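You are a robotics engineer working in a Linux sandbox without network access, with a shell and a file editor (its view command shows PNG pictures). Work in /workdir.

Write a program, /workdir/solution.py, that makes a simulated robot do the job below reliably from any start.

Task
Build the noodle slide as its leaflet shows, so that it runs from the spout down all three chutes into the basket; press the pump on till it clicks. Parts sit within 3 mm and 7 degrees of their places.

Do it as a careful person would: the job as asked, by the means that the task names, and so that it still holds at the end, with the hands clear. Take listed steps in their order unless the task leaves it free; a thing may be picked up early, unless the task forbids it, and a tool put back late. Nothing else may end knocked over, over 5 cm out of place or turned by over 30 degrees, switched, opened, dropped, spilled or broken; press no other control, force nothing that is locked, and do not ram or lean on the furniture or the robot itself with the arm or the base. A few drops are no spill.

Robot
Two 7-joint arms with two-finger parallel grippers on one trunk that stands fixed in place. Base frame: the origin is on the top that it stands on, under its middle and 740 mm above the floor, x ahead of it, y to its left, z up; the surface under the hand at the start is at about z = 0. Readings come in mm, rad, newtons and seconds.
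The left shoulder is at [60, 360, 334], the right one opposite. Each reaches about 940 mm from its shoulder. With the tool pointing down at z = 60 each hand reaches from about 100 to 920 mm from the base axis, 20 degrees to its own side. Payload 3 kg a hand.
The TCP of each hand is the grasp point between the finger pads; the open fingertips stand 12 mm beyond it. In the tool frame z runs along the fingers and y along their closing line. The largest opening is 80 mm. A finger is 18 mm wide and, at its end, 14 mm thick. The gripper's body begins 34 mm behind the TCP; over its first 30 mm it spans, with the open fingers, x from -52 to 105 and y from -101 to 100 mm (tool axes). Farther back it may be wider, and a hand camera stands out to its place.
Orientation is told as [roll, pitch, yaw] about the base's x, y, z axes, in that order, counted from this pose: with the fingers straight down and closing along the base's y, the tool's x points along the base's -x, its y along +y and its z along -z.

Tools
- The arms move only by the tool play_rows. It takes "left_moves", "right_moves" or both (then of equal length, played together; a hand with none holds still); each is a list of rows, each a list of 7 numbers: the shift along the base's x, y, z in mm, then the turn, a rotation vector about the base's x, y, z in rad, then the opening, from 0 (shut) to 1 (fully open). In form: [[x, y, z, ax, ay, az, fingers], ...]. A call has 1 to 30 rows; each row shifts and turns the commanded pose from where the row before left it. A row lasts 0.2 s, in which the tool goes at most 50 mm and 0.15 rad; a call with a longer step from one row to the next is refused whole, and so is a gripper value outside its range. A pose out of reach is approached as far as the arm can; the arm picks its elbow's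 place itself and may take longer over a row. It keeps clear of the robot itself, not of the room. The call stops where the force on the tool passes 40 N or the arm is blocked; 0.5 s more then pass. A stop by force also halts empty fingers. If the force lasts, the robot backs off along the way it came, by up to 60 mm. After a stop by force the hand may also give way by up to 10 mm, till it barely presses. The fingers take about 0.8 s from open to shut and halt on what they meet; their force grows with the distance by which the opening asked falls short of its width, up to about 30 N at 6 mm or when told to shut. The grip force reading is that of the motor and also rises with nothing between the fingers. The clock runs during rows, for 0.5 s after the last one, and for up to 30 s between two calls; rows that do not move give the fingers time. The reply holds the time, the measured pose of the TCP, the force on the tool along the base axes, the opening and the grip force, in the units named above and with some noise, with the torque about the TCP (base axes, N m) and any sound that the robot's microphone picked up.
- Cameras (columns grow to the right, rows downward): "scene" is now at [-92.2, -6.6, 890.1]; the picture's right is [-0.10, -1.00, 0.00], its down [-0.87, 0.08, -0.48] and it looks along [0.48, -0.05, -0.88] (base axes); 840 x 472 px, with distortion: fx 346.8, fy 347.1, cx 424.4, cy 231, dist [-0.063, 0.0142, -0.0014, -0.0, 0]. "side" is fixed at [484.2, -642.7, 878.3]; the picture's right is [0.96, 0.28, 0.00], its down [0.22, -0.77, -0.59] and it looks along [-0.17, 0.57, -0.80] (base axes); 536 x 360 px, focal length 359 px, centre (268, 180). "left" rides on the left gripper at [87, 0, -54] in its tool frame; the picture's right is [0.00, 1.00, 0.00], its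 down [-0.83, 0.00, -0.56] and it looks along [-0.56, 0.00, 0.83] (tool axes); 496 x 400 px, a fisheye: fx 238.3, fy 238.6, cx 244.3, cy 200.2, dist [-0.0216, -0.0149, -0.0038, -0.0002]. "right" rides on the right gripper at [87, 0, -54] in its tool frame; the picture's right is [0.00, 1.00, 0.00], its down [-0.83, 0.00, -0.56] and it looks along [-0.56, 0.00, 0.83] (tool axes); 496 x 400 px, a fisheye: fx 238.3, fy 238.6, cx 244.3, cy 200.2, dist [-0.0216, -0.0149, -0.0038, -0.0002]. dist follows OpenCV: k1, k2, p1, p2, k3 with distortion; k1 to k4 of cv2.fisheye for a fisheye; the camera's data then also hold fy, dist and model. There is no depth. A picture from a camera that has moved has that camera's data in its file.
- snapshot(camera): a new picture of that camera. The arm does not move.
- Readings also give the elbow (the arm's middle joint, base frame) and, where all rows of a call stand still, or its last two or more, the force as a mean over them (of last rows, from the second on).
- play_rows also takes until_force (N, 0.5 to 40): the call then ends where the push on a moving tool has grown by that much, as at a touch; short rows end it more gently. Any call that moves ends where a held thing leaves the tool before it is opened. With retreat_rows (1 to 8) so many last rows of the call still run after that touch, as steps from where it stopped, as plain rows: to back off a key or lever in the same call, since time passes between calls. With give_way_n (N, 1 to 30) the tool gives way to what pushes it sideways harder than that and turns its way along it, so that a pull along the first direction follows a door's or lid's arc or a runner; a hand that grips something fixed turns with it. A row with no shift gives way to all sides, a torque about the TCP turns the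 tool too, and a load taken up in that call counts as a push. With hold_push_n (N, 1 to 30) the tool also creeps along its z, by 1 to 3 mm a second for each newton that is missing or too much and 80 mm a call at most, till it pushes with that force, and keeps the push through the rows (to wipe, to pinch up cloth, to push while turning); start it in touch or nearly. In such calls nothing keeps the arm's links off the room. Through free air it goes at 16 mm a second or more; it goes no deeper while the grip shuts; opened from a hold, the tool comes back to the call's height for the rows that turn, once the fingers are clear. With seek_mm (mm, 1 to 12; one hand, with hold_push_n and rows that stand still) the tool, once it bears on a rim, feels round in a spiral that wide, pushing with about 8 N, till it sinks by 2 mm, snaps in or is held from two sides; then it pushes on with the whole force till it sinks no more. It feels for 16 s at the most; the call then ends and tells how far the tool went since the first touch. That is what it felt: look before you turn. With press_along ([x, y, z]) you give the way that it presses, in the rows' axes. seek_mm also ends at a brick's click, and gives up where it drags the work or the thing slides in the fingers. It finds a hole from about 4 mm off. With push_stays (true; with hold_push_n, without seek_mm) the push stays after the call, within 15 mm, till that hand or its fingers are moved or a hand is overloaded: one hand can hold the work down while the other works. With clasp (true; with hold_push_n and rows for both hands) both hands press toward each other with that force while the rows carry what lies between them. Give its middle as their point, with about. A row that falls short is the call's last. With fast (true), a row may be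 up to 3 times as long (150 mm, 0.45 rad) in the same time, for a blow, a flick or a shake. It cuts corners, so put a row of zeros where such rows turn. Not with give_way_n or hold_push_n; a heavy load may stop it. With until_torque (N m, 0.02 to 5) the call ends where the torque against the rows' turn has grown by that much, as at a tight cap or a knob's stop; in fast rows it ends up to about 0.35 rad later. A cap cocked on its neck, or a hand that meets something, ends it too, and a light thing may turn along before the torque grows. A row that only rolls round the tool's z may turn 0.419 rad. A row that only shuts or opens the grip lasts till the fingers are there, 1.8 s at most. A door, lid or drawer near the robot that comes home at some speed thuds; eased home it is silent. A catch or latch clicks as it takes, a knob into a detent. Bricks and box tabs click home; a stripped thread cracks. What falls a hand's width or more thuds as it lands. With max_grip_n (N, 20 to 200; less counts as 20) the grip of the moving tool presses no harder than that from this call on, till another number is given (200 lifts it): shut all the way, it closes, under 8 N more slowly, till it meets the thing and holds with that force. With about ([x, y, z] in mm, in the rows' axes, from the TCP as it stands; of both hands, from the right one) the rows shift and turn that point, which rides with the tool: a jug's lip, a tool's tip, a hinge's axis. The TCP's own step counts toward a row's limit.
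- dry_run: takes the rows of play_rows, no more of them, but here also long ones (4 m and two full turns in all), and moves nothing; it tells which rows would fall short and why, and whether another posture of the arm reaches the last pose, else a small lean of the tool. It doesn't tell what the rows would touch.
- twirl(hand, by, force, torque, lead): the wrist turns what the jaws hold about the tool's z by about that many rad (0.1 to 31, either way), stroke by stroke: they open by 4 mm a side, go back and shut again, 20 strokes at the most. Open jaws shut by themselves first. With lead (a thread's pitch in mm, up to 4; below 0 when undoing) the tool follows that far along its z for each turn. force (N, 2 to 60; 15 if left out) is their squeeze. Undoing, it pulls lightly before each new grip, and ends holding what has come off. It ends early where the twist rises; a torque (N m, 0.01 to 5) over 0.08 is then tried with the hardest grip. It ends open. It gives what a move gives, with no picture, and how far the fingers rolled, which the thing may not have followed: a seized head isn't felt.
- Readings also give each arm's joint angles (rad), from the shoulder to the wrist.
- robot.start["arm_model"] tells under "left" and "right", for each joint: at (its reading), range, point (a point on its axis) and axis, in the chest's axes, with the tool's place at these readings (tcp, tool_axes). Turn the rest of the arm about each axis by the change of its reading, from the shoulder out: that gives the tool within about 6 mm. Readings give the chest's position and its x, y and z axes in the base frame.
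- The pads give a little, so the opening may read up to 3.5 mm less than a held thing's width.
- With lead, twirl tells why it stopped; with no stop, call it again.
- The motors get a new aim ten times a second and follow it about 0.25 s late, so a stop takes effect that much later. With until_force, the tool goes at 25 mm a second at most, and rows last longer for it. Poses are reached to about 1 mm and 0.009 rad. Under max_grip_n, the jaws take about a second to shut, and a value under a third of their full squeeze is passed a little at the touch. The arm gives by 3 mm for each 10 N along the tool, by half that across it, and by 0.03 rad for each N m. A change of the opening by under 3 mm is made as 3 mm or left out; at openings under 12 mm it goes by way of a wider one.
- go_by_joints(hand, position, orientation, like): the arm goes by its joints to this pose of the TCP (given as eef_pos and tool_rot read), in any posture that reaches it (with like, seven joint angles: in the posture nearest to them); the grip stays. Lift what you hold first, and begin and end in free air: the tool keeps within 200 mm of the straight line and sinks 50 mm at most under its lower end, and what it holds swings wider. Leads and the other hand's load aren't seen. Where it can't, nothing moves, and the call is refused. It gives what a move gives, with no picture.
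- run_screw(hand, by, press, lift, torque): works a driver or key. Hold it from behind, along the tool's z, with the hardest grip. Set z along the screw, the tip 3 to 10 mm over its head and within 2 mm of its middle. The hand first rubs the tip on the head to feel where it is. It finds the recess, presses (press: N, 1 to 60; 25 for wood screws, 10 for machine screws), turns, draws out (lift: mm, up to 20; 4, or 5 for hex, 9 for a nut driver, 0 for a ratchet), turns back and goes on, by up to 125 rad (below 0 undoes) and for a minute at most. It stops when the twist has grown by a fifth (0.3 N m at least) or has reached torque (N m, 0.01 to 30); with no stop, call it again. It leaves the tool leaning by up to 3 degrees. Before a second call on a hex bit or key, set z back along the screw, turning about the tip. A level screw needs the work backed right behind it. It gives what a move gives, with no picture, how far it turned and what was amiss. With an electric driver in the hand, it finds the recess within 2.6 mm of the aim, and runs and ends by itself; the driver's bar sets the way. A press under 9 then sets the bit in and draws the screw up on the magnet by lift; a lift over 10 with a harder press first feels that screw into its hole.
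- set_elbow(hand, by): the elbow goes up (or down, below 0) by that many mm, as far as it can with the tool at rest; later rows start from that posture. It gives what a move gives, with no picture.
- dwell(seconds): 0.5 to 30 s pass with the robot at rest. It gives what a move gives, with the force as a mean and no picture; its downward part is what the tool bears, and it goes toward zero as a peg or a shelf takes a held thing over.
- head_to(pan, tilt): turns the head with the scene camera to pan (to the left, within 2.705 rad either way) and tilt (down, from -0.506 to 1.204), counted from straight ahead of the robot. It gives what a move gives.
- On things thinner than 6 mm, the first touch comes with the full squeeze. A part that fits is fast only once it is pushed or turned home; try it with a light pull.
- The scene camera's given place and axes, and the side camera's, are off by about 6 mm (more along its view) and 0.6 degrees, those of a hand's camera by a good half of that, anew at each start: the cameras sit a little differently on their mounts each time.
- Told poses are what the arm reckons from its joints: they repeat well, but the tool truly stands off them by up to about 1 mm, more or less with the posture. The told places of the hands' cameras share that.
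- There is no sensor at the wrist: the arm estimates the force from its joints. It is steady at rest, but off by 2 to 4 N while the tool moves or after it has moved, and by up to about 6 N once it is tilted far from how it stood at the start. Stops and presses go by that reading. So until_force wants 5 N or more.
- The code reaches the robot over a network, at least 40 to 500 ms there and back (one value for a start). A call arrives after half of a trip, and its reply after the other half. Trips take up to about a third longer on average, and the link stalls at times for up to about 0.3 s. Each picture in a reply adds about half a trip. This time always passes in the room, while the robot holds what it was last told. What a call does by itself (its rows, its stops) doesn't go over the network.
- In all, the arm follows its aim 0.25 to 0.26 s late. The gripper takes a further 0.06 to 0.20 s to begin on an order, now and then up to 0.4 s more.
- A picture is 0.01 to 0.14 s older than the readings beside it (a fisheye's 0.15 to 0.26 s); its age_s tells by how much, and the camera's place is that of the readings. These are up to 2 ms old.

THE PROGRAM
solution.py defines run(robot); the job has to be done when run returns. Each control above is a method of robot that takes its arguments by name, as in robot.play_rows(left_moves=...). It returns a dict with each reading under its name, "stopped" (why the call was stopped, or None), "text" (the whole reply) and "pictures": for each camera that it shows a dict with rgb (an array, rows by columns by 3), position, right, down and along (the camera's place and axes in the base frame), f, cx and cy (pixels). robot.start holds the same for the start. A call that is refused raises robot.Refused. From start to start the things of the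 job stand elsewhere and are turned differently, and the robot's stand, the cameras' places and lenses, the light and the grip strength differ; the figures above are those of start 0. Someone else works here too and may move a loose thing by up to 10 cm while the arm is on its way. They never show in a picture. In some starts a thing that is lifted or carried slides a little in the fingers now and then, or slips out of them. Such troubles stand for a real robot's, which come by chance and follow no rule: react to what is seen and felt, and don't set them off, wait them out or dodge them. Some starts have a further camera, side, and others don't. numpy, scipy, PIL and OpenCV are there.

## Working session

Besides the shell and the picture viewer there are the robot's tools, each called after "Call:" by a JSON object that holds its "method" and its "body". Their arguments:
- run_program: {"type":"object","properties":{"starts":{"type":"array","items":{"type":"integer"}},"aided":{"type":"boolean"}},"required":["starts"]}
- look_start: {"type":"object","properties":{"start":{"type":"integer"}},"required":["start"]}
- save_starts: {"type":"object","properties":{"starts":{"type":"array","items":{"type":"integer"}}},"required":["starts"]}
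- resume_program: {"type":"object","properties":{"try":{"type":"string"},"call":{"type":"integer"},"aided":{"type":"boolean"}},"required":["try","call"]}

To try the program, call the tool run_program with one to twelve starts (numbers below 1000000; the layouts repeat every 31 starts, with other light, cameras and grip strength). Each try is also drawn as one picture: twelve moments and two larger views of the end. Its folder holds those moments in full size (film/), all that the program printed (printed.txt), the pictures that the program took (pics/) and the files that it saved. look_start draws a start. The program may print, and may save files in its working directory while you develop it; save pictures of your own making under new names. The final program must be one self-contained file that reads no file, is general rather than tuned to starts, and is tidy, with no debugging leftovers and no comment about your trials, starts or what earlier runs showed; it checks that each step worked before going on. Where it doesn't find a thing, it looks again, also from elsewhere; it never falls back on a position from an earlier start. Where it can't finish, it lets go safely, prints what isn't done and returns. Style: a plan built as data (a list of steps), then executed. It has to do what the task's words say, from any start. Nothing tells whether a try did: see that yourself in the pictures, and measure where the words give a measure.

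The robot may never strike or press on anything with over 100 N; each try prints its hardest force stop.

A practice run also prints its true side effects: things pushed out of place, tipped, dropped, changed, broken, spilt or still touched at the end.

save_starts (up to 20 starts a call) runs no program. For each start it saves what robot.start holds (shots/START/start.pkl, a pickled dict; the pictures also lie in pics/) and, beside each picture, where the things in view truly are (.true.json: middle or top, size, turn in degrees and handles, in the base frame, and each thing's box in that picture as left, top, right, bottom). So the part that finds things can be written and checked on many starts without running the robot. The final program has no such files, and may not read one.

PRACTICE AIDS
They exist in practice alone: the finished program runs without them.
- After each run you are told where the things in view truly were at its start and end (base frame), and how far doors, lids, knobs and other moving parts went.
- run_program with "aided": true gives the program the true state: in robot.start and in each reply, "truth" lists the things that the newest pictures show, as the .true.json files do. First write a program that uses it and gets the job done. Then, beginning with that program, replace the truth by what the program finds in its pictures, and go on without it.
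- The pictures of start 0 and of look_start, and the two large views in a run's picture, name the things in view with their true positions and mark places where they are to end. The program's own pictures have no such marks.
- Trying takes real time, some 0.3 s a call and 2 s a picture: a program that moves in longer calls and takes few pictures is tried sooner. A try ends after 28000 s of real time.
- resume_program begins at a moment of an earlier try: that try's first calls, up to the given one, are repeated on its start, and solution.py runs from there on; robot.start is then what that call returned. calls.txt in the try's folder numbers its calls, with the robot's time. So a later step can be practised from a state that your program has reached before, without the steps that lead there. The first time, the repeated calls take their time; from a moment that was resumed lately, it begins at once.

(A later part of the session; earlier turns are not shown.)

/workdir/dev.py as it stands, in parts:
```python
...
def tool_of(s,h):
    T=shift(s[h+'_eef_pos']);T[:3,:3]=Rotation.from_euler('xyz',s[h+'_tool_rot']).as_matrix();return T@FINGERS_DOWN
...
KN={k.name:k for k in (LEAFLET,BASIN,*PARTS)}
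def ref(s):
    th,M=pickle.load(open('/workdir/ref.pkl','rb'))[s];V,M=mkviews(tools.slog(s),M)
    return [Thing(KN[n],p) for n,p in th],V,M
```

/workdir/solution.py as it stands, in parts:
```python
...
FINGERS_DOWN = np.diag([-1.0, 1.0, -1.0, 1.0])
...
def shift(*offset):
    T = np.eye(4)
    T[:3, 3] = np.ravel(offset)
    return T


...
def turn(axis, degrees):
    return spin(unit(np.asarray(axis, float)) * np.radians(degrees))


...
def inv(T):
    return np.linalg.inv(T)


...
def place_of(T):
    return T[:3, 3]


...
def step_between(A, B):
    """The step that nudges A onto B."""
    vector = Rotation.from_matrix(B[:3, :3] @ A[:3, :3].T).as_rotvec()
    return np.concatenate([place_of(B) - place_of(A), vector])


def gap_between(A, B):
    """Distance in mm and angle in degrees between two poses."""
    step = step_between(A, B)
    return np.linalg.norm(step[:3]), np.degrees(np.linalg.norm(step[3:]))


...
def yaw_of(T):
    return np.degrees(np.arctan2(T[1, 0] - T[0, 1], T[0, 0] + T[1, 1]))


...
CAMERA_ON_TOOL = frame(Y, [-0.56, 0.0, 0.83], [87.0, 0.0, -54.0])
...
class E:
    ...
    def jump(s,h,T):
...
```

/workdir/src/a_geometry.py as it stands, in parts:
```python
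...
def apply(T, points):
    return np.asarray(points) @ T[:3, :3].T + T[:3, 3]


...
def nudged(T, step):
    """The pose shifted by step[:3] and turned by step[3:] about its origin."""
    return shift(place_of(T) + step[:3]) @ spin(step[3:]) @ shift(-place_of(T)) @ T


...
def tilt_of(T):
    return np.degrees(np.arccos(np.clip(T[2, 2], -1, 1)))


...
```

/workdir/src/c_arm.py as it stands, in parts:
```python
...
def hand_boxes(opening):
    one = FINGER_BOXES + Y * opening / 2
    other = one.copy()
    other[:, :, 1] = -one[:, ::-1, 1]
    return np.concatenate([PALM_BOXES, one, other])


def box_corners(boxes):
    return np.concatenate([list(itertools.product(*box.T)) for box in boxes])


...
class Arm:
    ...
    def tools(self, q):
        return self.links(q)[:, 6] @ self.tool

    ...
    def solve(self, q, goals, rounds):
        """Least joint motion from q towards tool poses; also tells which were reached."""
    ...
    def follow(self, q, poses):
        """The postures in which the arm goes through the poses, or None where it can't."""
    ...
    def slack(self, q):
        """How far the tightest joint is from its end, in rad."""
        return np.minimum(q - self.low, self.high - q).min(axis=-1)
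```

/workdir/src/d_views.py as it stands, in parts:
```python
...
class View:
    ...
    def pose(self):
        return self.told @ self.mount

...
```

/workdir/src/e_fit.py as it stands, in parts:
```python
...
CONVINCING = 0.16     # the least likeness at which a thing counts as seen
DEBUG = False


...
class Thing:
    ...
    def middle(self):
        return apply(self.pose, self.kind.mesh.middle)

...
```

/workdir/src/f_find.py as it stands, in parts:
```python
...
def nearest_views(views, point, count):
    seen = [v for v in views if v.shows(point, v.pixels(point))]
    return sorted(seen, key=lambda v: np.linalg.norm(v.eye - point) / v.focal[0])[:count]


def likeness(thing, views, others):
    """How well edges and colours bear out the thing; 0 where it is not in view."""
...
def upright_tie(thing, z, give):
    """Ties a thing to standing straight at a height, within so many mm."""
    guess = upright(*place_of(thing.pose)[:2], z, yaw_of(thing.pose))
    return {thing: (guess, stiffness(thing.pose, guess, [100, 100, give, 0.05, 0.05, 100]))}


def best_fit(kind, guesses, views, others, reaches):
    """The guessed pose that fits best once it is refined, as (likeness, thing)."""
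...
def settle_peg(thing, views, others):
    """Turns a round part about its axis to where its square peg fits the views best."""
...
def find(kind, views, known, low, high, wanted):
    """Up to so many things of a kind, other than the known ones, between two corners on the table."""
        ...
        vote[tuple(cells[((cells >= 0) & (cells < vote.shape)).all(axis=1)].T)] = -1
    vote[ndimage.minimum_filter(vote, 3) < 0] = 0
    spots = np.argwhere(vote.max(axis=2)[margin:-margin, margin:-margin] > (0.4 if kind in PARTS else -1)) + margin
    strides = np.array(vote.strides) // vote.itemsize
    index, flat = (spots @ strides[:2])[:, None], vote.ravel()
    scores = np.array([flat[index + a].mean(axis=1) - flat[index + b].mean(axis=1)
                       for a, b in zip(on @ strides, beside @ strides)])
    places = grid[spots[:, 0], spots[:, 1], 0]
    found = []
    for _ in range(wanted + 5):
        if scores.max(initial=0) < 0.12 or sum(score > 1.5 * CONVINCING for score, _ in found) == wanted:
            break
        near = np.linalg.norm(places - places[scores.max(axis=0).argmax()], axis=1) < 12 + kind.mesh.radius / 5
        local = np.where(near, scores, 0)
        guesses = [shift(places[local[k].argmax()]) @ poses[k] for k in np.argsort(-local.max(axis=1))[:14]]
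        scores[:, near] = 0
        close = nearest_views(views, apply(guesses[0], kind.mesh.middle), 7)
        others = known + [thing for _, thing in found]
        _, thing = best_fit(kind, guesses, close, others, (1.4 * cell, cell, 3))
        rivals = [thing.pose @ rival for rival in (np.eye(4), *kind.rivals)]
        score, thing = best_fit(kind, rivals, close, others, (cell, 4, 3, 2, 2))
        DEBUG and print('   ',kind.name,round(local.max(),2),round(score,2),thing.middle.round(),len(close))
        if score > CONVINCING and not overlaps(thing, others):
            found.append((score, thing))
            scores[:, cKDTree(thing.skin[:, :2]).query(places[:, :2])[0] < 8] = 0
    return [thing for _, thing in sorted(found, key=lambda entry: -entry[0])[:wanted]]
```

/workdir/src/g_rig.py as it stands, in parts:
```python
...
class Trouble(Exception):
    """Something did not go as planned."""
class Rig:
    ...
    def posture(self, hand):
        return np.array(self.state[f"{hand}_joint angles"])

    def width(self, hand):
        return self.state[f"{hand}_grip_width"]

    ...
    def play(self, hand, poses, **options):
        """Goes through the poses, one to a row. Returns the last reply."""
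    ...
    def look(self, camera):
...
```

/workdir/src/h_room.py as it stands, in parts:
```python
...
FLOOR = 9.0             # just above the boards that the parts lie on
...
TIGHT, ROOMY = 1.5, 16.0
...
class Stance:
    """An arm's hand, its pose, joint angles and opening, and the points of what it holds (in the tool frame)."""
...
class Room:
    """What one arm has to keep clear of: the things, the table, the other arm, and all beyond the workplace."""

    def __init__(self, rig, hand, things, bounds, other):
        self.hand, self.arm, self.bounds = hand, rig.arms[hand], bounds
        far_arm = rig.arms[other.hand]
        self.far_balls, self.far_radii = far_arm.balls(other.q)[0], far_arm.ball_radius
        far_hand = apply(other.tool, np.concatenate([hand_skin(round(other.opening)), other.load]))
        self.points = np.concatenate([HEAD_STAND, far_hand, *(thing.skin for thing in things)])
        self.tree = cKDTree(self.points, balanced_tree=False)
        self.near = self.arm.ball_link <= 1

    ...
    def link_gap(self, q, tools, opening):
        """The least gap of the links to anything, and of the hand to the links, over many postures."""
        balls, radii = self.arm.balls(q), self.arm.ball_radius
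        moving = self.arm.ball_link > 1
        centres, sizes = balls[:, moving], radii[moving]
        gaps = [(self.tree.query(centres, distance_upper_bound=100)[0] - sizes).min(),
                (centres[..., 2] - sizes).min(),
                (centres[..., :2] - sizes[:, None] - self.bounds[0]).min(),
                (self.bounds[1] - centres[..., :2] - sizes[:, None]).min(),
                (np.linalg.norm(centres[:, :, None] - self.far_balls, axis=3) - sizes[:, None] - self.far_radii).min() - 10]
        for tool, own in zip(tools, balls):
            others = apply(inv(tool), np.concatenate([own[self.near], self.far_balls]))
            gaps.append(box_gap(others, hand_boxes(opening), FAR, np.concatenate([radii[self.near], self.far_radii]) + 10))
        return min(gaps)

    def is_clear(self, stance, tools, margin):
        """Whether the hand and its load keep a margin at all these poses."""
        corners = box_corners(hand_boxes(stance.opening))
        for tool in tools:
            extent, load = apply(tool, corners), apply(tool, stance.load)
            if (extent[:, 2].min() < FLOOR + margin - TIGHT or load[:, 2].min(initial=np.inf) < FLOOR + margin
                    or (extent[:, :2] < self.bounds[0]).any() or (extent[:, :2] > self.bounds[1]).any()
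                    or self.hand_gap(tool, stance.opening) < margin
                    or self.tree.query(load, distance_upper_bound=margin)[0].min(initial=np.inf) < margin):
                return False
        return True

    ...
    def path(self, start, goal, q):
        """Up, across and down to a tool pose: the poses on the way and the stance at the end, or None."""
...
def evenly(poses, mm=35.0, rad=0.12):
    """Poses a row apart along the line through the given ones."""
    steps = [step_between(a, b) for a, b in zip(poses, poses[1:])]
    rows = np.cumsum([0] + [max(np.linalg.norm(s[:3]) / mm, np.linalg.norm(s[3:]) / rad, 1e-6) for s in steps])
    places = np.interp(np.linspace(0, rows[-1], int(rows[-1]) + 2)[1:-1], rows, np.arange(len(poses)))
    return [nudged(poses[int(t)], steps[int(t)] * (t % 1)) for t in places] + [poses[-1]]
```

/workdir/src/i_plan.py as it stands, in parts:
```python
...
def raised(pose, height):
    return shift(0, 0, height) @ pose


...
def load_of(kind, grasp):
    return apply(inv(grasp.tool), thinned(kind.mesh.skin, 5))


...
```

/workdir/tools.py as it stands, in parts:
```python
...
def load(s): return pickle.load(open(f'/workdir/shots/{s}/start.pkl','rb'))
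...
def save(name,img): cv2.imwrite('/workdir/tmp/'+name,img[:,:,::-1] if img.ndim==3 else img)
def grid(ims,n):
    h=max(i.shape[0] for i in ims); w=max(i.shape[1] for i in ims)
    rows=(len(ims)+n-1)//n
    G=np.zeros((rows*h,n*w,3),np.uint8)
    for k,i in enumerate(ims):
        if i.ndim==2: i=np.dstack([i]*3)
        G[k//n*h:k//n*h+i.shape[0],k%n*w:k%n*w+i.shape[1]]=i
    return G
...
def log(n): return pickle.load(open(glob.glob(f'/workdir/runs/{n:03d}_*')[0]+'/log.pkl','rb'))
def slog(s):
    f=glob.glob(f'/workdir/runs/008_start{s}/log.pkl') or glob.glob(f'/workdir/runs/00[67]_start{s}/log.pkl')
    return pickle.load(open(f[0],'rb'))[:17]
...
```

```bash
cd /workdir && export OMP_NUM_THREADS=1 OPENBLAS_NUM_THREADS=1 && df -h . | tail -1; cat > t11.py <<'E'
from dev import *
from shapes_dev import overlay
ims=[]
for s in (0,3,9,24):
    T,V,M=ref(s)
    for t in T:
        if t.kind in (JOINT,RISER,PUMP):
            others=[o for o in T if o is not t];close=nearest_views(V,t.middle,7)
            r=[best_fit(t.kind,[t.pose@rv],close,others,(5,4,3,2,2)) for rv in (np.eye(4),*t.kind.rivals)]
            print(s,t.kind.name,t.middle.round(),'tilt %.0f'%tilt_of(t.pose),['%.2f %.0f'%(a,tilt_of(b.pose)) for a,b in r])
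E
python t11.py
```

```text
/dev/vda        252G  1.9G   80G   3% /
0 joint [ 415. -419.   37.] tilt 0 ['0.34 1', '0.34 180']
0 joint [ 275. -307.   36.] tilt 0 ['0.35 1', '0.40 179']
0 joint [ 184. -354.   28.] tilt 0 ['0.30 1', '0.29 179']
0 joint [ 465. -335.   37.] tilt 0 ['0.36 1', '0.32 179']
0 joint [ 165. -421.   16.] tilt 88 ['0.28 89', '0.21 94']
0 joint [ 357. -343.   36.] tilt 0 ['0.33 1', '0.36 179']
0 riser [ 466. -405.   86.] tilt 0 ['0.28 0', '0.29 179']
0 pump [ 329. -416.   28.] tilt 93 ['0.38 91', '0.31 88']
3 joint [ 242. -273.   36.] tilt 0 ['0.41 0', '0.47 180']
3 joint [ 321. -428.   36.] tilt 0 ['0.44 0', '0.45 180']
3 joint [ 316. -243.   35.] tilt 0 ['0.43 0', '0.40 180']
3 joint [ 553. -290.   15.] tilt 89 ['0.42 90', '0.26 91']
3 joint [ 401. -419.   36.] tilt 0 ['0.43 0', '0.45 180']
3 joint [ 550. -415.   15.] tilt 89 ['0.39 90', '0.26 92']
3 riser [ 464. -405.   86.] tilt 0 ['0.35 0', '0.35 179']
3 pump [ 255. -427.   28.] tilt 90 ['0.43 90', '0.33 88']
9 joint [ 163. -268.   15.] tilt 89 ['0.36 88', '0.26 93']
9 joint [273.  -6.  28.] tilt 57 ['0.43 57', '0.32 123']
9 joint [251. -85.  36.] tilt 0 ['0.44 0', '0.41 180']
9 joint [ 250. -278.   37.] tilt 0 ['0.41 0', '0.44 179']
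9 joint [ 545. -247.   15.] tilt 88 ['0.38 90', '0.25 91']
9 joint [ 302. -179.   36.] tilt 0 ['0.42 0', '0.46 179']
9 riser [ 465. -257.   85.] tilt 0 ['0.35 0', '0.36 179']
9 pump [ 197. -175.   28.] tilt 87 ['0.41 88', '0.32 91']
24 joint [ 159. -134.   15.] tilt 89 ['0.37 89', '0.26 93']
24 joint [ 161. -276.   16.] tilt 89 ['0.39 90', '0.24 90']
24 joint [ 448. -132.   36.] tilt 0 ['0.43 0', '0.43 179']
24 joint [ 165. -181.   15.] tilt 90 ['0.34 90', '0.20 102']
24 joint [383.  41.  28.] tilt 57 ['0.41 56', '0.31 124']
24 joint [ 547. -236.   15.] tilt 88 ['0.37 89', '0.25 96']
24 riser [ 465. -205.   86.] tilt 0 ['0.35 0', '0.35 180']
24 pump [ 416. -236.   28.] tilt 90 ['0.45 91', '0.35 89']
```

```bash
cd /workdir && python - <<'E'
import re
p='src/f_find.py';s=open(p).read()
s=s.replace("""        rivals = [thing.pose @ rival for rival in (np.eye(4), *kind.rivals)]
""","""        rivals = [thing.pose] + [thing.pose @ rival for rival in kind.rivals if tilt_of(thing.pose @ rival) < steepest]
""")
s=s.replace("""    found = []
    for _ in range(wanted + 5):""","""    found, steepest = [], max(tilt_of(pose) for pose in poses) + 15
    for _ in range(wanted + 5):""")
s=s.replace("""        DEBUG and print('   ',kind.name,round(local.max(),2),round(score,2),thing.middle.round(),len(close))
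""","""        DEBUG and print('   ',kind.name,round(local.max(),2),round(score,2),thing.middle.round(),len(close))  #DEV
""")
open(p,'w').write(s)
p='src/e_fit.py';s=open(p).read()
s=s.replace("DEBUG = False\n","DEBUG = False  #DEV\n")
open(p,'w').write(s)
E
cat runs/005_start30/calls.txt | head -8; cat runs/005_start30/calls.txt | tail -3; ls runs/005_start30/pics | head; python - <<'E'
import pickle
s=pickle.load(open('/workdir/shots/0/start.pkl','rb'))
print([k for k in s]); print(s['text'][:1500])
print({k:(v if not hasattr(v,'shape') or v.size<10 else v.shape) for k,v in s['pictures']['left'].items()})
E
```

```text
1 3.0 s play_rows
2 5.2 s play_rows
3 8.8 s play_rows
4 8.9 s snapshot
5 9.1 s dry_run
6 12.5 s play_rows
7 12.6 s snapshot
8 16.1 s play_rows
60 145.1 s play_rows
61 150.2 s play_rows
62 151.6 s play_rows
000_left.json
000_left.png
000_right.json
000_right.png
000_scene.json
000_scene.png
000_side.json
000_side.png
005_left.json
005_left.png
['stopped', 'text', 'time', 'left_eef_pos', 'left_tool_rot', 'left_wrist_force', 'left_wrist_torque', 'left_grip_width', 'left_gripper_force', 'left_joint angles', 'left_elbow', 'right_eef_pos', 'right_tool_rot', 'right_wrist_force', 'right_wrist_torque', 'right_grip_width', 'right_gripper_force', 'right_joint angles', 'right_elbow', 'chest position', 'chest axes', 'head pan, tilt', 'pictures', 'arm_model']
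time: 0.0
left_eef_pos: [682.7, 133.9, 322.9]
left_tool_rot: [0.0, 0.0, 0.0]
left_wrist_force: [0.0, 0.0, 0.0]
left_wrist_torque: [0.0, 0.0, 0.0]
left_grip_width: 80.1
left_gripper_force: 0.1
left_joint angles: [0.326, 0.358, 0.026, 1.606, -0.01, 1.176, 0.354]
left_elbow: [237.1, 298.2, 600.9]
right_eef_pos: [427.2, -301.7, 251.7]
right_tool_rot: [0.0, 0.0, 0.0]
right_wrist_force: [0.0, 0.0, 0.0]
right_wrist_torque: [0.0, 0.0, 0.0]
right_grip_width: 80.1
right_gripper_force: 0.0
right_joint angles: [0.079, -0.429, 0.082, 2.735, 0.045, 0.836, 0.122]
right_elbow: [3.1, -358.0, 656.2]
chest position: [-0.0, 0.1, 334.2]
chest axes: [[1.0, 0.0004, 0.0], [-0.0004, 1.0, 0.0], [0.0, 0.0, 1.0]]
head pan, tilt: [-0.096, 1.068]
{'position': array([595.7, 133.2, 376.3]), 'right': array([-4.0e-04,  1.0e+00, -3.3e-03]), 'down': array([0.8261, 0.0022, 0.5635]), 'along': array([ 0.5635, -0.0024, -0.8261]), 'f': 238.3, 'cx': 244.3, 'cy': 200.2, 'fy': 238.6, 'dist': array([-0.0216, -0.0149, -0.0038, -0.0002]), 'model': 'fisheye', 'age_s': 0.172, 'rgb': (400, 496, 3)}
```

```bash
cd /workdir && export OMP_NUM_THREADS=1 && python - <<'E'
from dev import *
import tools
L=tools.slog(30)
# leaflet from the closest view
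T,V,M=ref(30)
lf=[t for t in T if t.kind is LEAFLET][0]
best=None
for n in (3,4,5):
    for i,l in enumerate(log(n)):
        if 'leaf' in l['tag']: print(n,i,l['tag'],l['cam'])
print([ (i,l['tag']) for i,l in enumerate(log(3))])
E
```

```text
3 0 leaf right
3 1 leaf right
3 2 leaf right
3 3 leaf right
3 4 leaf right
3 5 leaf right
3 6 leaf right
3 7 leaf right
3 8 leaf right
3 9 leaf right
3 10 leaf right
3 11 leaf right
4 0 leaf right
4 1 leaf right
4 2 leaf right
4 3 leaf right
4 4 leaf right
4 5 leaf right
4 6 leaf right
4 7 leaf right
4 8 leaf right
4 9 leaf right
4 10 leaf right
4 11 leaf right
4 12 leaf right
4 13 leaf right
4 14 leaf right
[(0, 'leaf'), (1, 'leaf'), (2, 'leaf'), (3, 'leaf'), (4, 'leaf'), (5, 'leaf'), (6, 'leaf'), (7, 'leaf'), (8, 'leaf'), (9, 'leaf'), (10, 'leaf'), (11, 'leaf'), (12, '')]
```

```bash
cd /workdir && export OMP_NUM_THREADS=1 && python - <<'E'
from dev import *
L=log(4)
save('a.png',grid([l['pic']['rgb'] for l in L[:15]],4))
E
```

```text
(no output)
```

View /workdir/tmp/a.png

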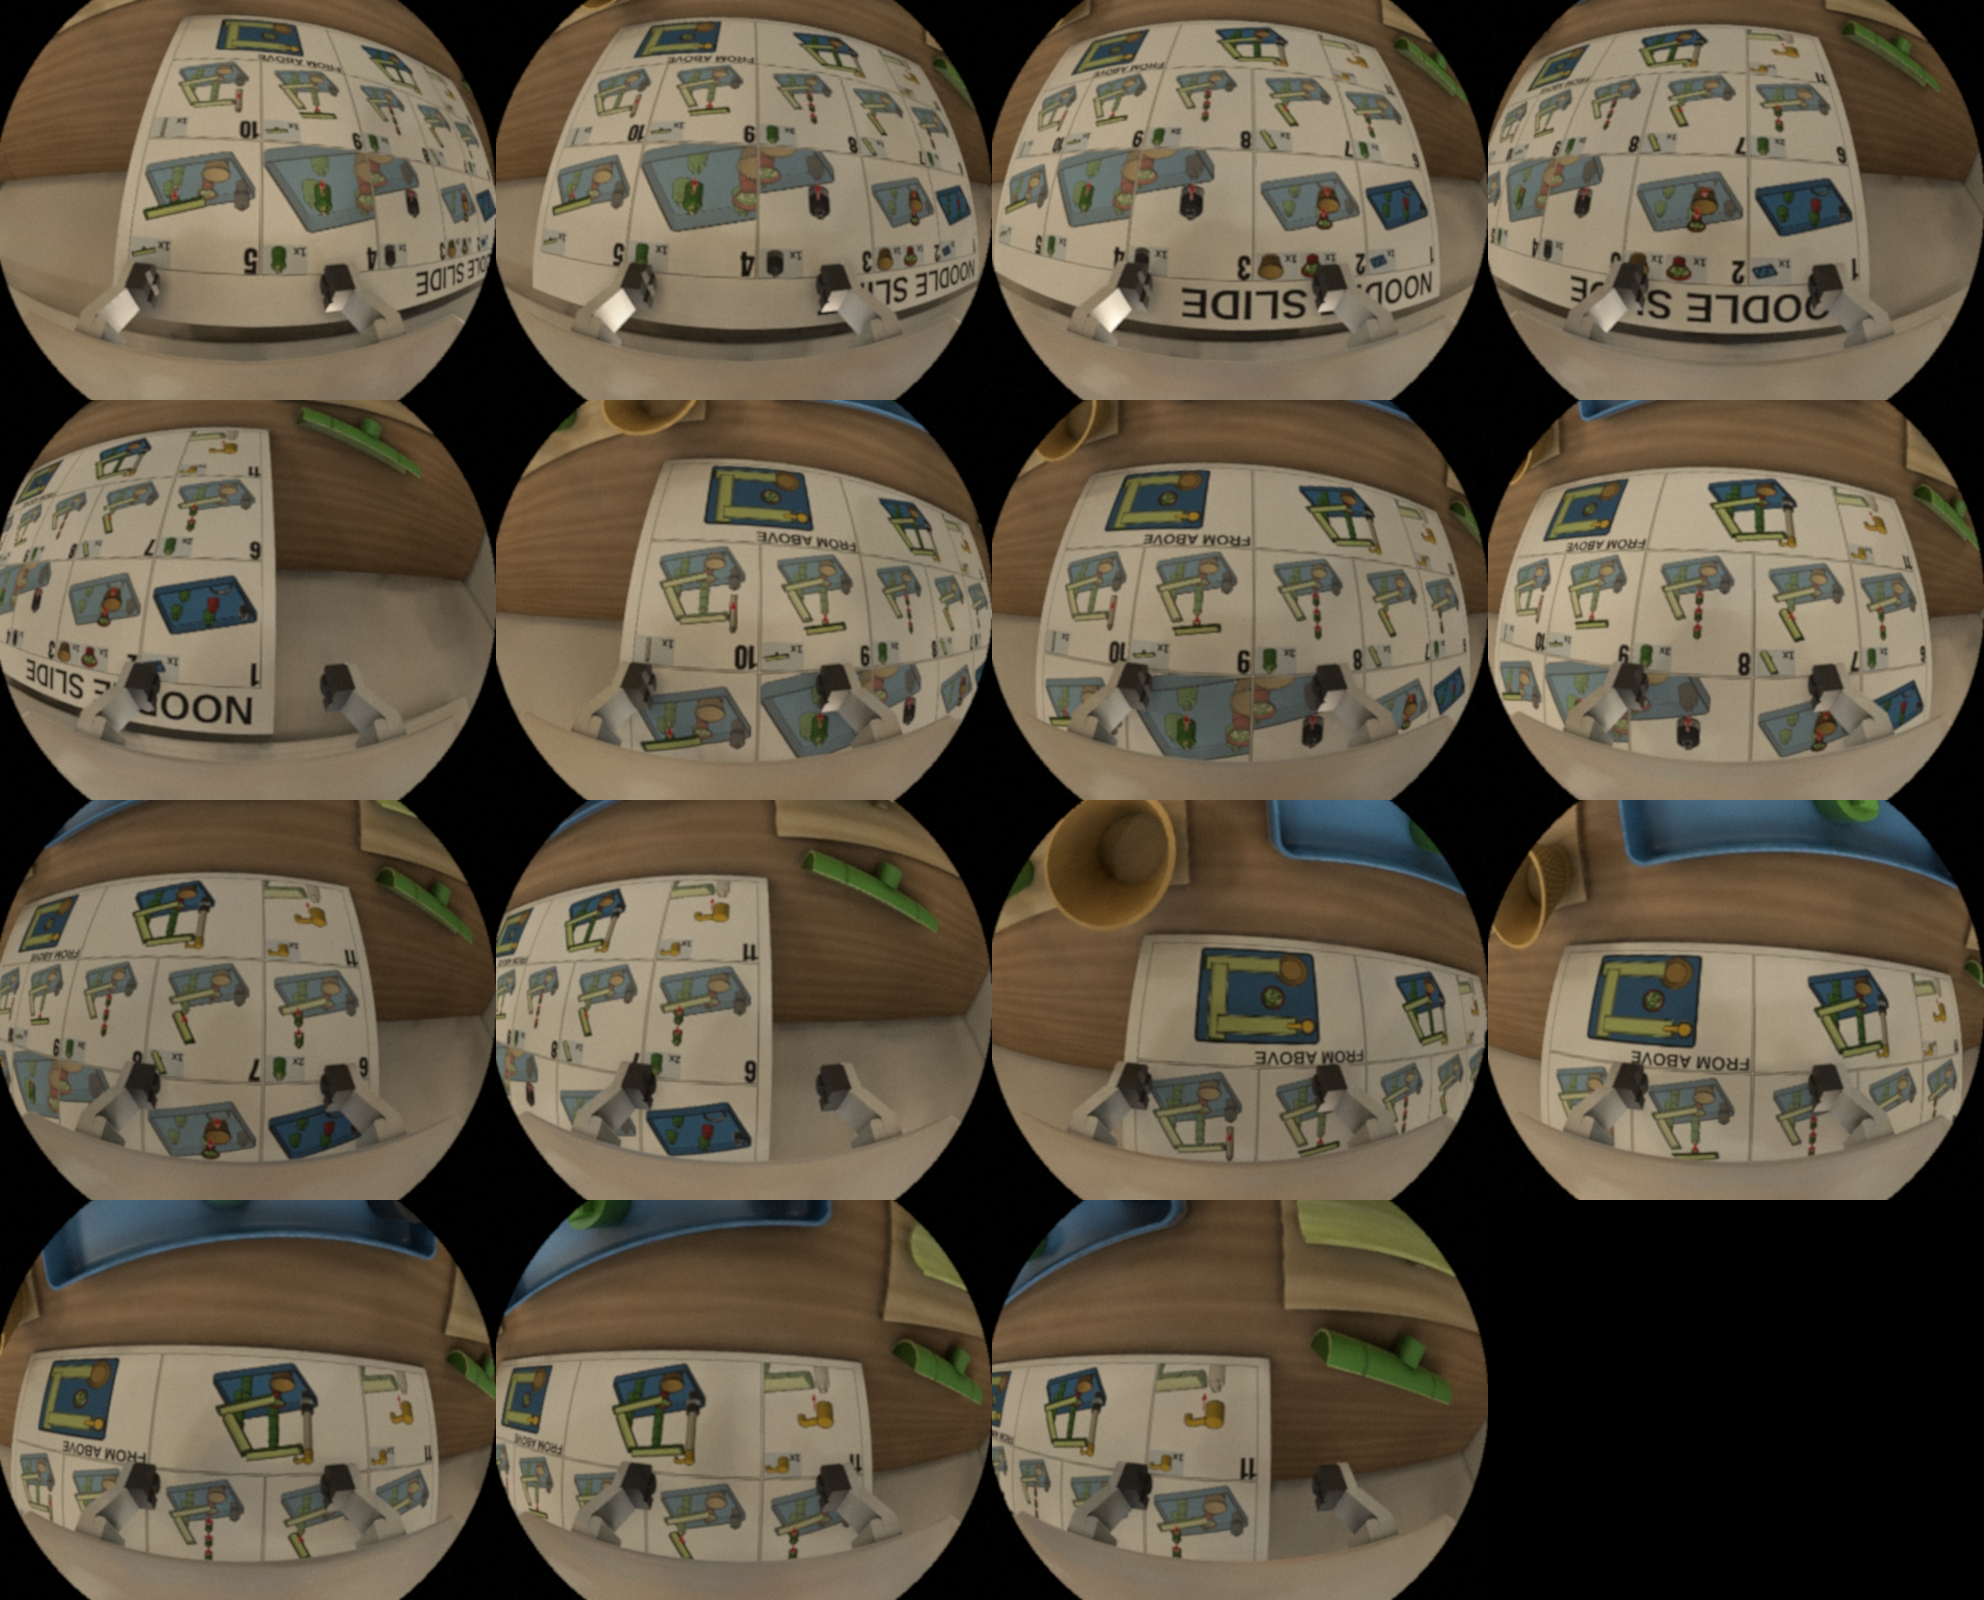

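```bash
cd /workdir && python - <<'E'
p='src/h_room.py';s=open(p).read()
s=s.replace('''    def __init__(self, rig, hand, things, bounds, other):
        self.hand, self.arm, self.bounds = hand, rig.arms[hand], bounds
''','''    def __init__(self, rig, hand, things, other, bounds, floor):
        self.hand, self.arm, self.bounds, self.floor = hand, rig.arms[hand], bounds, floor
''')
s=s.replace("extent[:, 2].min() < FLOOR + margin - TIGHT or load[:, 2].min(initial=np.inf) < FLOOR + margin","extent[:, 2].min() < self.floor + margin - TIGHT or load[:, 2].min(initial=np.inf) < FLOOR + margin")
s=s.replace("(centres[..., 2] - sizes).min(),","(centres[..., 2] - sizes).min() - self.floor,")
open(p,'w').write(s)
E
cat > src/j_shop.py <<'E'


# ---------------------------------------------------------------------------
# What is known about the workplace, and how the hands get about in it
# ---------------------------------------------------------------------------

HIGH = 400.0            # a hand at this height is well above everything
UNSEEN_TOP = 170.0      # no part stands higher on the table than this
PARTS_REACH = 560.0     # the parts lie up to this far to either side of the basin


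@dataclass
class Hold:
    hand: str
    part: Thing
    grasp: Grasp


def viewpoint(target, distance, yaw, elevation):
    """The tool pose from which the hand's camera looks at a point."""
    tool = turn(Z, yaw) @ turn(Y, elevation - 56) @ FINGERS_DOWN
    camera = tool @ CAMERA_ON_TOOL
    return shift(np.asarray(target) - camera[:3, 2] * distance - place_of(camera)) @ tool


class Shop:
    def __init__(self, rig):
        self.rig = rig
        self.basin = None
        self.scenery, self.loose, self.built = [], [], []
        self.views = []             # pictures that show the loose parts where they now are
        self.floor = UNSEEN_TOP
        self.hold = None
        self.failed = {hand: [] for hand in SIDE}

    @property
    def middle(self):
        return self.basin.middle[1] if self.basin else 0.0

    def things(self, *without):
        return [thing for thing in (self.basin, *self.scenery, *self.built, *self.loose)
                if thing is not None and thing not in without]

    def stance(self, hand):
        stance = Stance(hand, self.rig.tool(hand), self.rig.posture(hand), self.rig.width(hand))
        if self.hold and self.hold.hand == hand:
            stance.load = load_of(self.hold.part.kind, self.hold.grasp)
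        return stance

    def resting(self, hand):
        tool = shift(380, SIDE[hand] * max(450, SIDE[hand] * self.middle + 420), 450) @ FINGERS_DOWN
        return Stance(hand, tool, self.rig.arms[hand].postures(tool, (0.0,))[0][0, 0])

    def room(self, hand, without=None, other=None):
        bounds = np.array([[-300, min(-620, self.middle - 620)], [780, self.middle + 640]])
        things = self.things(without, self.hold and self.hold.part)
        return Room(self.rig, hand, things, other or self.stance(OTHER[hand]), bounds, self.floor)

    # Moving

    def go(self, hand, poses):
        stopped = self.rig.play(hand, [*poses, poses[-1]])["stopped"]
        distance, angle = gap_between(self.rig.tool(hand), poses[-1])
        if stopped or distance > 5 or angle > 3:
            raise Trouble(f"the {hand} hand ended {distance:.0f} mm and {angle:.0f} degrees short ({stopped})")

    def ways_up(self, room, stance):
        """Ways from a stance to high above everything, as (poses, angles at the top)."""
        inwards = np.array([420, self.middle + 200 * SIDE[stance.hand]]) - place_of(stance.tool)[:2]
        for share in (0, 0.3, 0.6):
            top = shift(*inwards * share, max(0.0, HIGH - stance.tool[2, 3])) @ stance.tool
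            for rise in (1.0, 0.4, 0.1) if share else (1.0,):
                corner = raised(stance.tool, rise * (top[2, 3] - stance.tool[2, 3]))
                poses = evenly([stance.tool, corner, top])
                postures = room.arm.follow(stance.q, poses)
                if (postures is not None and room.is_clear(stance, poses, TIGHT)
                        and room.link_gap(postures, poses, stance.opening) > 0):
                    yield poses, postures[-1]

    def climb(self, hand):
        stance = self.stance(hand)
        if stance.tool[2, 3] < HIGH - 10:
            straight = evenly([stance.tool, raised(stance.tool, HIGH - stance.tool[2, 3])])
            poses, _ = next(self.ways_up(self.room(hand), stance), (straight, None))
            self.rig.play(hand, poses)
            if self.rig.tool(hand)[2, 3] < HIGH - 70:
                raise Trouble(f"the {hand} hand can't get up")

    def rest(self, hand):
        resting = self.resting(hand)
        if max(gap_between(self.rig.tool(hand), resting.tool)) > 8:
            self.climb(hand)
            self.rig.jump(hand, resting.tool, resting.q)

    def travel(self, hand, goal, q):
        """Brings a hand to a pose. An empty one changes to the posture near q on the way, where it has to."""
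        room, stance = self.room(hand), self.stance(hand)
        way = room.path(stance, goal, q)
        if way and (len(stance.load) or np.abs(way[1].q - q).max() < 0.4):
            return self.go(hand, way[0])
        for poses, top_q in self.ways_up(room, Stance(hand, goal, q, stance.opening)) if not len(stance.load) else ():
            self.climb(hand)
            self.rig.jump(hand, poses[-1], top_q)
            return self.go(hand, [*poses[::-1], goal])
        raise Trouble(f"the {hand} hand finds no clear way")

    # Looking

    def look_from(self, hand, viewpoints):
        """Pictures from those of the viewpoints that the hand can get to."""
        views = []
        for tool in viewpoints:
            room, stance = self.room(hand), self.stance(hand)
            postures = room.postures(tool, stance.opening, stance.q)
            if postures and room.is_clear(stance, [tool], ROOMY):
                try:
                    self.travel(hand, tool, postures[0][1])
                    views.append(self.rig.look(hand))
                except Trouble as trouble:
                    print("A view is left out:", trouble)
        return views

    def find_basin(self):
        for pan, aside in ((0.25, 0), (0.0, 150), (0.55, 150), (-0.4, 0)):
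            for hand in SIDE:
                tool = shift(-aside, 0, aside / 2) @ self.resting(hand).tool
                self.climb(hand)
                self.rig.jump(hand, tool, self.rig.arms[hand].postures(tool, (0.0,))[0][0, 0])
            self.rig.call("head_to", pan=pan, tilt=1.1)
            found = find(BASIN, [self.rig.look("scene")], [], (200, -300), (520, 450), 1)
            if found:
                return found[0]
        raise Trouble("the basin is not to be seen")

    def survey(self):
        """Finds the basin, the leaflet and the parts, and how the hands' cameras sit on their mounts."""
        self.basin = self.find_basin()
        centre = place_of(self.basin.pose)
        for hand in SIDE:
            self.rest(hand)
        for hand, side in SIDE.items():
            y = centre[1] + side * 310
            self.views += self.look_from(hand, [viewpoint(*where) for where in (
                (centre, 320, -75 * side, 60), (centre, 380, 0, 85), (centre, 320, 60 * side, 60),
                ((350, y + 50 * side, 20), 340, 60 * side, 58), ((430, y, 20), 340, 0, 62),
                ((300, y, 20), 380, 0, 90), ((330, y, 20), 340, -150 * side, 60))])
            self.rest(hand)
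        self.basin = best_fit(BASIN, [self.basin.pose, self.basin.pose @ turn(Z, 180)], self.views, [], (14, 10, 7, 5))[1]
        self.calibrate((8, 6, 4, 3, 2, 2))
        self.scenery = find(LEAFLET, self.views, self.things(), (500, centre[1] - 250), (750, centre[1] + 250), 1)
        for kind in PARTS:
            self.loose += self.search(kind, self.views, kind.count)
        self.floor = FLOOR
        for hand, side in SIDE.items():
            self.views += self.look_from(hand, [viewpoint(centre + 30 * Z, 170, yaw * side, 65) for yaw in (-80, 30)])
            self.rest(hand)
        self.calibrate((3, 2, 2))
        for part in self.loose:
            self.refine(part, nearest_views(self.views, part.middle, 7))

    def calibrate(self, reaches):
        fit([self.basin], self.views, self.things(self.basin), reaches, upright_tie(self.basin, 0, 0.02),
            [self.rig.mounts[hand] for hand in SIDE])
        note("basin", self.basin.pose, likeness(self.basin, self.views, []), *self.rig.mounts.values())  #DEV

    def search(self, kind, views, wanted):
        return find(kind, views, self.things(), (100, self.middle - PARTS_REACH), (630, self.middle + PARTS_REACH), wanted)

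    def refine(self, part, views):
        fit([part], views, self.things(part), (3, 2))
        if part.kind.top:
            settle_peg(part, views, self.things(part))
        fit([part], views, self.things(part), (2, 2))
        note(part.kind.name, part.pose, likeness(part, views, self.things(part)))  #DEV

    def move_basin(self, pose):
        move = pose @ inv(self.basin.pose)
        for thing in (self.basin, *self.built):
            thing.pose = move @ thing.pose
E
cat > devtail.py <<'E'

import pickle, time, traceback, os
def ps(v):
    if isinstance(v,np.ndarray) and v.shape==(4,4):
        if abs(v[2,2])>.9 and np.linalg.norm(v[:3,3])<25 and gap_between(np.eye(4),v)[1]<25:
            return '<%.1f %.1f %.1f|%.1f %.1f %.1f>'%tuple(step_between(np.eye(4),v)*[1,1,1,57.3,57.3,57.3])
        w=v@FINGERS_DOWN if v[2,2]<-.5 else v
        return '(%.1f %.1f %.1f y%.1f t%.1f)'%(*v[:3,3],yaw_of(w),tilt_of(w))
    if isinstance(v,np.ndarray): return str(v.round(1).tolist()).replace(',','')
    if isinstance(v,float): return '%.2f'%v
    return str(v)
NOTES=[];REC=[None]
def note(*a):
    line=('%d '%REC[0].n if REC[0] else '')+' '.join(ps(v) for v in a);NOTES.append(line)
    if VERBOSE: print(line)
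VERBOSE=False
class Recorder:
    def __init__(s,robot,n=0): s.robot=robot;s.start=robot.start;s.Refused=robot.Refused;s.log=[];s.n=n;REC[0]=s
    def __getattr__(s,name):
        def call(**k):
            s.n+=1
            try: r=getattr(s.robot,name)(**k)
            except s.Refused as e:
                s.log.append((name,k,'REFUSED '+str(e)));note('REFUSED',name,e);raise
            s.log.append((name,k,dict(r)))
            if r.get('stopped') and name!='dry_run': note('   stop:',r['stopped'][:90])
            for key in r:
                if 'sound' in key or 'heard' in key: note('   sound:',key,r[key])
            return r
        return call
def dev_run(robot,body):
    rec=Recorder(robot);t0=time.process_time()
    try: body(rec)
    except Exception: traceback.print_exc();NOTES.append(traceback.format_exc())
    print('calls',rec.n,'pics',sum(c[0]=='snapshot' for c in rec.log),'cpu %.0f'%(time.process_time()-t0),'clock',[c[2]['time'] for c in rec.log if 'time' in c[2] and not isinstance(c[2],str)][-1:])
    pickle.dump((dict(robot.start),rec.log),open('log.pkl','wb'));open('notes.txt','w').write('\n'.join(NOTES)+'\n')
E
cat > build.py <<'E'
import glob,sys,re
src=''.join(open(f).read() for f in sorted(glob.glob('/workdir/src/[a-w]_*.py')))
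if len(sys.argv)>1 and sys.argv[1]=='final':
    src=''.join(l for l in src.splitlines(True) if '#DEV' not in l)
else:
    src+=open('/workdir/devtail.py').read()
    if len(sys.argv)>1: src+=open(sys.argv[1]).read()
    else: src+="\n_run=run\ndef run(robot): dev_run(robot,_run)\n"
open('/workdir/solution.py','w').write(src)
compile(src,'solution.py','exec')
E
cat > e_survey.py <<'E'
def body(robot):
    shop=Shop(Rig(robot));shop.survey()
    print([ (k.name,sum(p.kind is k for p in shop.loose)) for k in PARTS if sum(p.kind is k for p in shop.loose)!=k.count],len(shop.views),len(shop.scenery))
    pickle.dump(([(t.kind.name,t.pose) for t in shop.things()],shop.rig.mounts),open('world.pkl','wb'))
def run(robot): dev_run(robot,body)
E
sed -i "s#^import tools#exec(open('/workdir/devtail.py').read())\nimport tools#" dev.py
python build.py e_survey.py
```

```text
(no output)
```

Call:
{"method": "run_program", "body": {"starts": [5,11]}}

```text
start 5: the program ran to its end; ended at 79 s after 41 calls; force stops 0; side effects: none; picture: runs/009_start5/film.png
truly, at the start (base frame, mm): noodle slide basin middle [323.0, 93.0, 25.0], turned -85.0 degrees; bamboo joint middle [205.0, -315.0, 36.0], turned -16.0 degrees; bamboo chute middle [229.0, 399.0, 32.0], turned -110.0 degrees; bamboo joint middle [219.0, -218.0, 36.0], turned 19.0 degrees; bamboo joint middle [373.0, -130.0, 36.0], turned 88.0 degrees; bamboo chute middle [342.0, 378.0, 32.0], turned -83.0 degrees; bamboo joint middle [265.0, -338.0, 36.0], turned -68.0 degrees; bamboo joint middle [211.0, -104.0, 36.0], turned -70.0 degrees; bamboo joint middle [273.0, -272.0, 36.0], turned -15.0 degrees; bamboo chute middle [479.0, 401.0, 32.0], turned -90.0 degrees; noodle basket middle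 [481.0, -157.0, 33.0], turned 2.0 degrees; spring onion dish middle [461.0, -243.0, 25.0], turned -95.0 degrees; riser pipe middle [465.0, -305.0, 85.0], turned -90.0 degrees; water spout middle [315.0, 533.0, 26.0], turned 174.0 degrees; water pump middle [339.0, -342.0, 28.0], turned 30.0 degrees; noodle slide leaflet middle [650.0, 48.0, 133.0], turned -94.0 degrees
truly, at the end (base frame, mm): noodle slide basin middle [323.0, 93.0, 25.0], turned -85.0 degrees; bamboo joint middle [205.0, -315.0, 36.0], turned -16.0 degrees; bamboo chute middle [229.0, 399.0, 32.0], turned -110.0 degrees; bamboo joint middle [219.0, -218.0, 36.0], turned 19.0 degrees; bamboo joint middle [373.0, -130.0, 36.0], turned 88.0 degrees; bamboo chute middle [342.0, 378.0, 32.0], turned -83.0 degrees; bamboo joint middle [265.0, -338.0, 36.0], turned -68.0 degrees; bamboo joint middle [211.0, -104.0, 36.0], turned -70.0 degrees; bamboo joint middle [273.0, -272.0, 36.0], turned -15.0 degrees; bamboo chute middle [479.0, 401.0, 32.0], turned -90.0 degrees; noodle basket middle [481.0, -157.0, 33.0], turned 2.0 degrees; spring onion dish middle [461.0, -243.0, 25.0], turned -95.0 degrees; riser pipe middle [465.0, -305.0, 85.0], turned -90.0 degrees; water spout middle [315.0, 533.0, 26.0], turned 174.0 degrees; water pump middle [339.0, -342.0, 28.0], turned 30.0 degrees
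A view is left out: the right hand finds no clear way
[] 12 1
calls 41 pics 13 cpu 21 clock [78.8]

start 11: the program ran to its end; ended at 75 s after 43 calls; force stops 0; side effects: none; picture: runs/009_start11/film.png
truly, at the start (base frame, mm): noodle slide basin middle [366.0, 94.0, 25.0], turned -88.0 degrees; bamboo joint middle [239.0, -292.0, 36.0], turned 21.0 degrees; bamboo chute middle [207.0, 434.0, 32.0], turned -13.0 degrees; bamboo joint middle [463.0, -224.0, 36.0], turned -139.0 degrees; bamboo joint middle [351.0, -114.0, 36.0], turned -74.0 degrees; bamboo chute middle [341.0, 374.0, 32.0], turned -92.0 degrees; bamboo joint middle [369.0, -199.0, 36.0], turned 19.0 degrees; bamboo joint middle [352.0, -321.0, 36.0], turned 5.0 degrees; bamboo joint middle [400.0, -320.0, 36.0], turned 163.0 degrees; bamboo chute middle [490.0, 474.0, 32.0], turned -76.0 degrees; noodle basket middle [477.0, -124.0, 33.0], turned -98.0 degrees; spring onion dish middle [238.0, -197.0, 25.0], turned 121.0 degrees; riser pipe middle [457.0, -300.0, 85.0], turned -91.0 degrees; water spout middle [252.0, 279.0, 26.0], turned 8.0 degrees; water pump middle [225.0, -120.0, 28.0], turned -169.0 degrees; noodle slide leaflet middle [662.0, 6.0, 133.0], turned -88.0 degrees
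truly, at the end (base frame, mm): noodle slide basin middle [366.0, 94.0, 25.0], turned -88.0 degrees; bamboo joint middle [239.0, -292.0, 36.0], turned 21.0 degrees; bamboo chute middle [207.0, 434.0, 32.0], turned -13.0 degrees; bamboo joint middle [463.0, -224.0, 36.0], turned -139.0 degrees; bamboo joint middle [351.0, -114.0, 36.0], turned -74.0 degrees; bamboo chute middle [341.0, 374.0, 32.0], turned -92.0 degrees; bamboo joint middle [369.0, -199.0, 36.0], turned 19.0 degrees; bamboo joint middle [352.0, -321.0, 36.0], turned 5.0 degrees; bamboo joint middle [400.0, -320.0, 36.0], turned 163.0 degrees; bamboo chute middle [490.0, 474.0, 32.0], turned -76.0 degrees; noodle basket middle [477.0, -124.0, 33.0], turned -98.0 degrees; spring onion dish middle [238.0, -197.0, 25.0], turned 121.0 degrees; riser pipe middle [457.0, -300.0, 85.0], turned -91.0 degrees; water spout middle [252.0, 279.0, 26.0], turned 8.0 degrees; water pump middle [225.0, -120.0, 28.0], turned -169.0 degrees
A view is left out: the right hand finds no clear way
[] 12 1
calls 43 pics 13 cpu 20 clock [75.2]
```

```bash
cd /workdir && export OMP_NUM_THREADS=1 && cat runs/009_start5/notes.txt; python - <<'E'
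from dev import *
c=np.array([323,93,0.]);side=-1;y=c[1]+side*310
for w in ((c, 320, -75 * side, 60), (c, 380, 0, 85), (c, 320, 60 * side, 60),((350, y + 50 * side, 20), 340, 60 * side, 58), ((430, y, 20), 340, 0, 62),((300, y, 20), 380, 0, 90), ((330, y, 20), 340, -150 * side, 60),(c+30*Z,170,80,65),(c+30*Z,170,-30,65)):
    T=viewpoint(*w);print(w[1:],place_of(T).round(),apply(T,box_corners(hand_boxes(80)))[:,2].min().round())
st,L=pickle.load(open('runs/009_start5/log.pkl','rb'))
for n,k,r in L:
    if n=='snapshot': print(k['camera'],r['pictures'][k['camera']]['position'].round())
E
```

```text
41 basin (323.3 93.0 0.0 y-84.8 t0.0) 0.34 <0.0 0.0 0.0|0.0 0.0 0.0> <4.6 -1.1 8.4|-0.2 -0.2 0.3> <-1.3 -0.9 1.8|-0.3 0.4 0.1>
41 basin (323.3 93.0 0.0 y-84.8 t0.0) 0.34 <0.0 0.0 0.0|0.0 0.0 0.0> <4.5 -1.0 8.4|-0.2 -0.2 0.3> <-1.3 -1.0 1.8|-0.3 0.4 0.1>
41 basket (480.8 -156.2 6.6 y-68.5 t4.6) 0.28
41 dish (460.5 -241.8 7.8 y-5.2 t2.6) 0.26
41 pump (312.5 -353.0 27.6 y21.8 t90.7) 0.43
41 spout (333.2 531.1 8.5 y173.4 t1.3) 0.37
41 chute (229.4 398.0 8.8 y-109.7 t1.1) 0.42
41 chute (481.1 399.7 8.7 y-89.9 t1.8) 0.39
41 chute (342.8 377.4 8.7 y-83.6 t0.3) 0.38
41 joint (274.2 -270.8 7.1 y167.6 t0.5) 0.40
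41 joint (206.4 -313.8 6.6 y75.1 t0.3) 0.40
41 joint (266.3 -336.8 6.8 y17.9 t0.6) 0.40
41 joint (220.2 -217.0 6.8 y-159.7 t0.2) 0.38
41 joint (374.0 -128.9 6.9 y-93.3 t0.2) 0.37
41 joint (212.0 -102.3 4.7 y-108.6 t11.5) 0.20
41 riser (465.9 -303.6 7.2 y1.6 t0.0) 0.30
(320, 75, 60) [303.  19. 217.] 205.0
(380, 0, 85) [340.  93. 289.] 274.0
(320, -60, 60) [284. 160. 217.] 205.0
(340, -60, 58) [ 302. -185.  251.] 239.0
(340, 0, 62) [ 351. -217.  257.] 245.0
(380, 0, 90) [ 342. -217.  307.] 292.0
(340, 150, 60) [ 405. -261.  254.] 242.0
(170, 80, 65) [324.  99. 117.] 104.0
(170, -30, 65) [328.  90. 117.] 104.0
scene [-96.  16. 888.]
left [281. 241. 277.]
left [288.  86. 378.]
left [242. -53. 276.]
left [271. 396. 320.]
left [300. 396. 399.]
left [477. 481. 314.]
right [280. -68. 276.]
right [289.  87. 378.]
right [ 260. -116.  307.]
right [ 272. -223.  320.]
right [ 299. -222.  400.]
right [ 478. -307.  314.]
```

```bash
cd /workdir && export OMP_NUM_THREADS=1 && cat >> dev.py <<'E'
class Sim:
    """kinematics only"""
    Refused=KeyError
    def __init__(s,start=None):
        s.start=dict(start or _S);s.q={h:np.array(s.start[h+'_joint angles']) for h in SIDE};s.w={h:80. for h in SIDE};s.stop={h:0 for h in SIDE}
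        s.cmd={h:tool_of(s.start,h) for h in SIDE};s.n=0
    def reply(s):
        r={'stopped':None,'text':''};s.n+=1
        for h in SIDE:
            T=ARMS[h].tools(s.q[h])[0];r[h+'_eef_pos']=place_of(T);r[h+'_tool_rot']=Rotation.from_matrix((T@FINGERS_DOWN)[:3,:3]).as_euler('xyz')
            r[h+'_joint angles']=s.q[h];r[h+'_grip_width']=s.w[h];r[h+'_wrist_force']=[0,0,0]
        return r
    def play_rows(s,**k):
        for h in SIDE:
            T=ARMS[h].tools(s.q[h])[0]
            for row in k.get(h+'_moves',[]):
                assert np.linalg.norm(row[:3])<=50 and np.linalg.norm(row[3:6])<=.15,row
                T=nudged(T,np.array(row[:6]));s.q[h]=ARMS[h].solve(s.q[h],T,8)[0][0];s.w[h]=max(row[6]*80,s.stop[h])
        return s.reply()
    def go_by_joints(s,hand,position,orientation,like):
        s.q[hand]=np.array(like);return s.reply()
    def head_to(s,**k): return s.reply()
    def dry_run(s,**k): return {}
def world(run,robot=None):
    if isinstance(run,int): th,M=pickle.load(open('/workdir/ref.pkl','rb'))[run]
    else: th,M=pickle.load(open(glob.glob(f'/workdir/runs/{run}*/world.pkl')[0],'rb'))
    shop=Shop(Rig(robot or Sim()));T=[Thing(KN[n],p) for n,p in th]
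    shop.basin=[t for t in T if t.kind is BASIN][0];shop.scenery=[t for t in T if t.kind is LEAFLET];shop.loose=[t for t in T if t.kind in PARTS]
    for c in M: shop.rig.mounts[c][:]=M[c]
    shop.floor=FLOOR
    if not robot:
        for h in SIDE: shop.rest(h)
    return shop
class Replay:
    def __init__(s,run):
        s.start,s.log=pickle.load(open(glob.glob(f'/workdir/runs/{run}*/log.pkl')[0],'rb'));s.n=0;REC[0]=s
    class Refused(Exception): pass
    def __getattr__(s,name):
        def call(**k):
            if s.n>=len(s.log): raise SystemExit('log ends')
            n,kk,r=s.log[s.n];s.n+=1
            if n!=name: raise SystemExit(f'diverged at {s.n}: {name} for {n}')
            if isinstance(r,str): raise s.Refused(r)
            return r
        return call
E
python - <<'E'
from dev import *
shop=world('009_start5')
c=place_of(shop.basin.pose)
for h,side in SIDE.items():
  y=c[1]+side*310
  for w in ((c, 320, 60 * side, 60),((430, y, 20), 340, 0, 62),(c+30*Z,170,-80*side,65),(c+30*Z,170,30*side,65)):
    T=viewpoint(*w);room=shop.room(h);st=shop.stance(h)
    q,ok=room.arm.postures(T)
    print(h,w[1:],ok[0],room.arm.slack(q[0]),[round(room.link_gap(a,[T],80)) for a in q[0]],room.is_clear(st,[T],ROOMY))
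  print(shop.resting(h).q,shop.resting(h).tool[:3,3])
E
```

```text
left (320, 60, 60) [ True  True  True  True  True] [0.15 0.36 0.   0.   0.01] [25, 25, 25, 25, 2] False
left (340, 0, 62) [ True  True  True  True  True] [0.17 0.19 0.2  0.08 0.18] [25, 25, 25, 25, 25] True
left (170, -80, 65) [ True  True  True  True  True] [0.33 0.34 0.33 0.38 0.37] [25, 25, 25, 21, 23] False
left (170, 30, 65) [ True  True  True  True  True] [0.28 0.28 0.27 0.31 0.32] [14, 14, 14, -6, 14] False
[-0.45 -0.65  0.    2.38  0.    1.41 -0.45] [380. 513. 450.]
right (320, -60, 60) [ True  True  True  True  True] [0.   0.   0.09 0.29 0.41] [25, 25, 25, -12, -46] True
right (340, 0, 62) [ True  True  True  True  True] [0.24 0.27 0.26 0.26 0.  ] [25, 25, -8, 5, 25] True
right (170, 80, 65) [ True  True  True  True  True] [0.85 0.87 0.86 0.91 0.71] [25, 25, 25, 25, -50] False
right (170, -30, 65) [ True  True  True  True  True] [0.73 0.43 0.75 0.03 0.8 ] [12, 12, 12, 12, -26] False
[-0.27 -0.72 -0.    2.43 -0.    1.44 -0.27] [ 380. -450.  450.]
```

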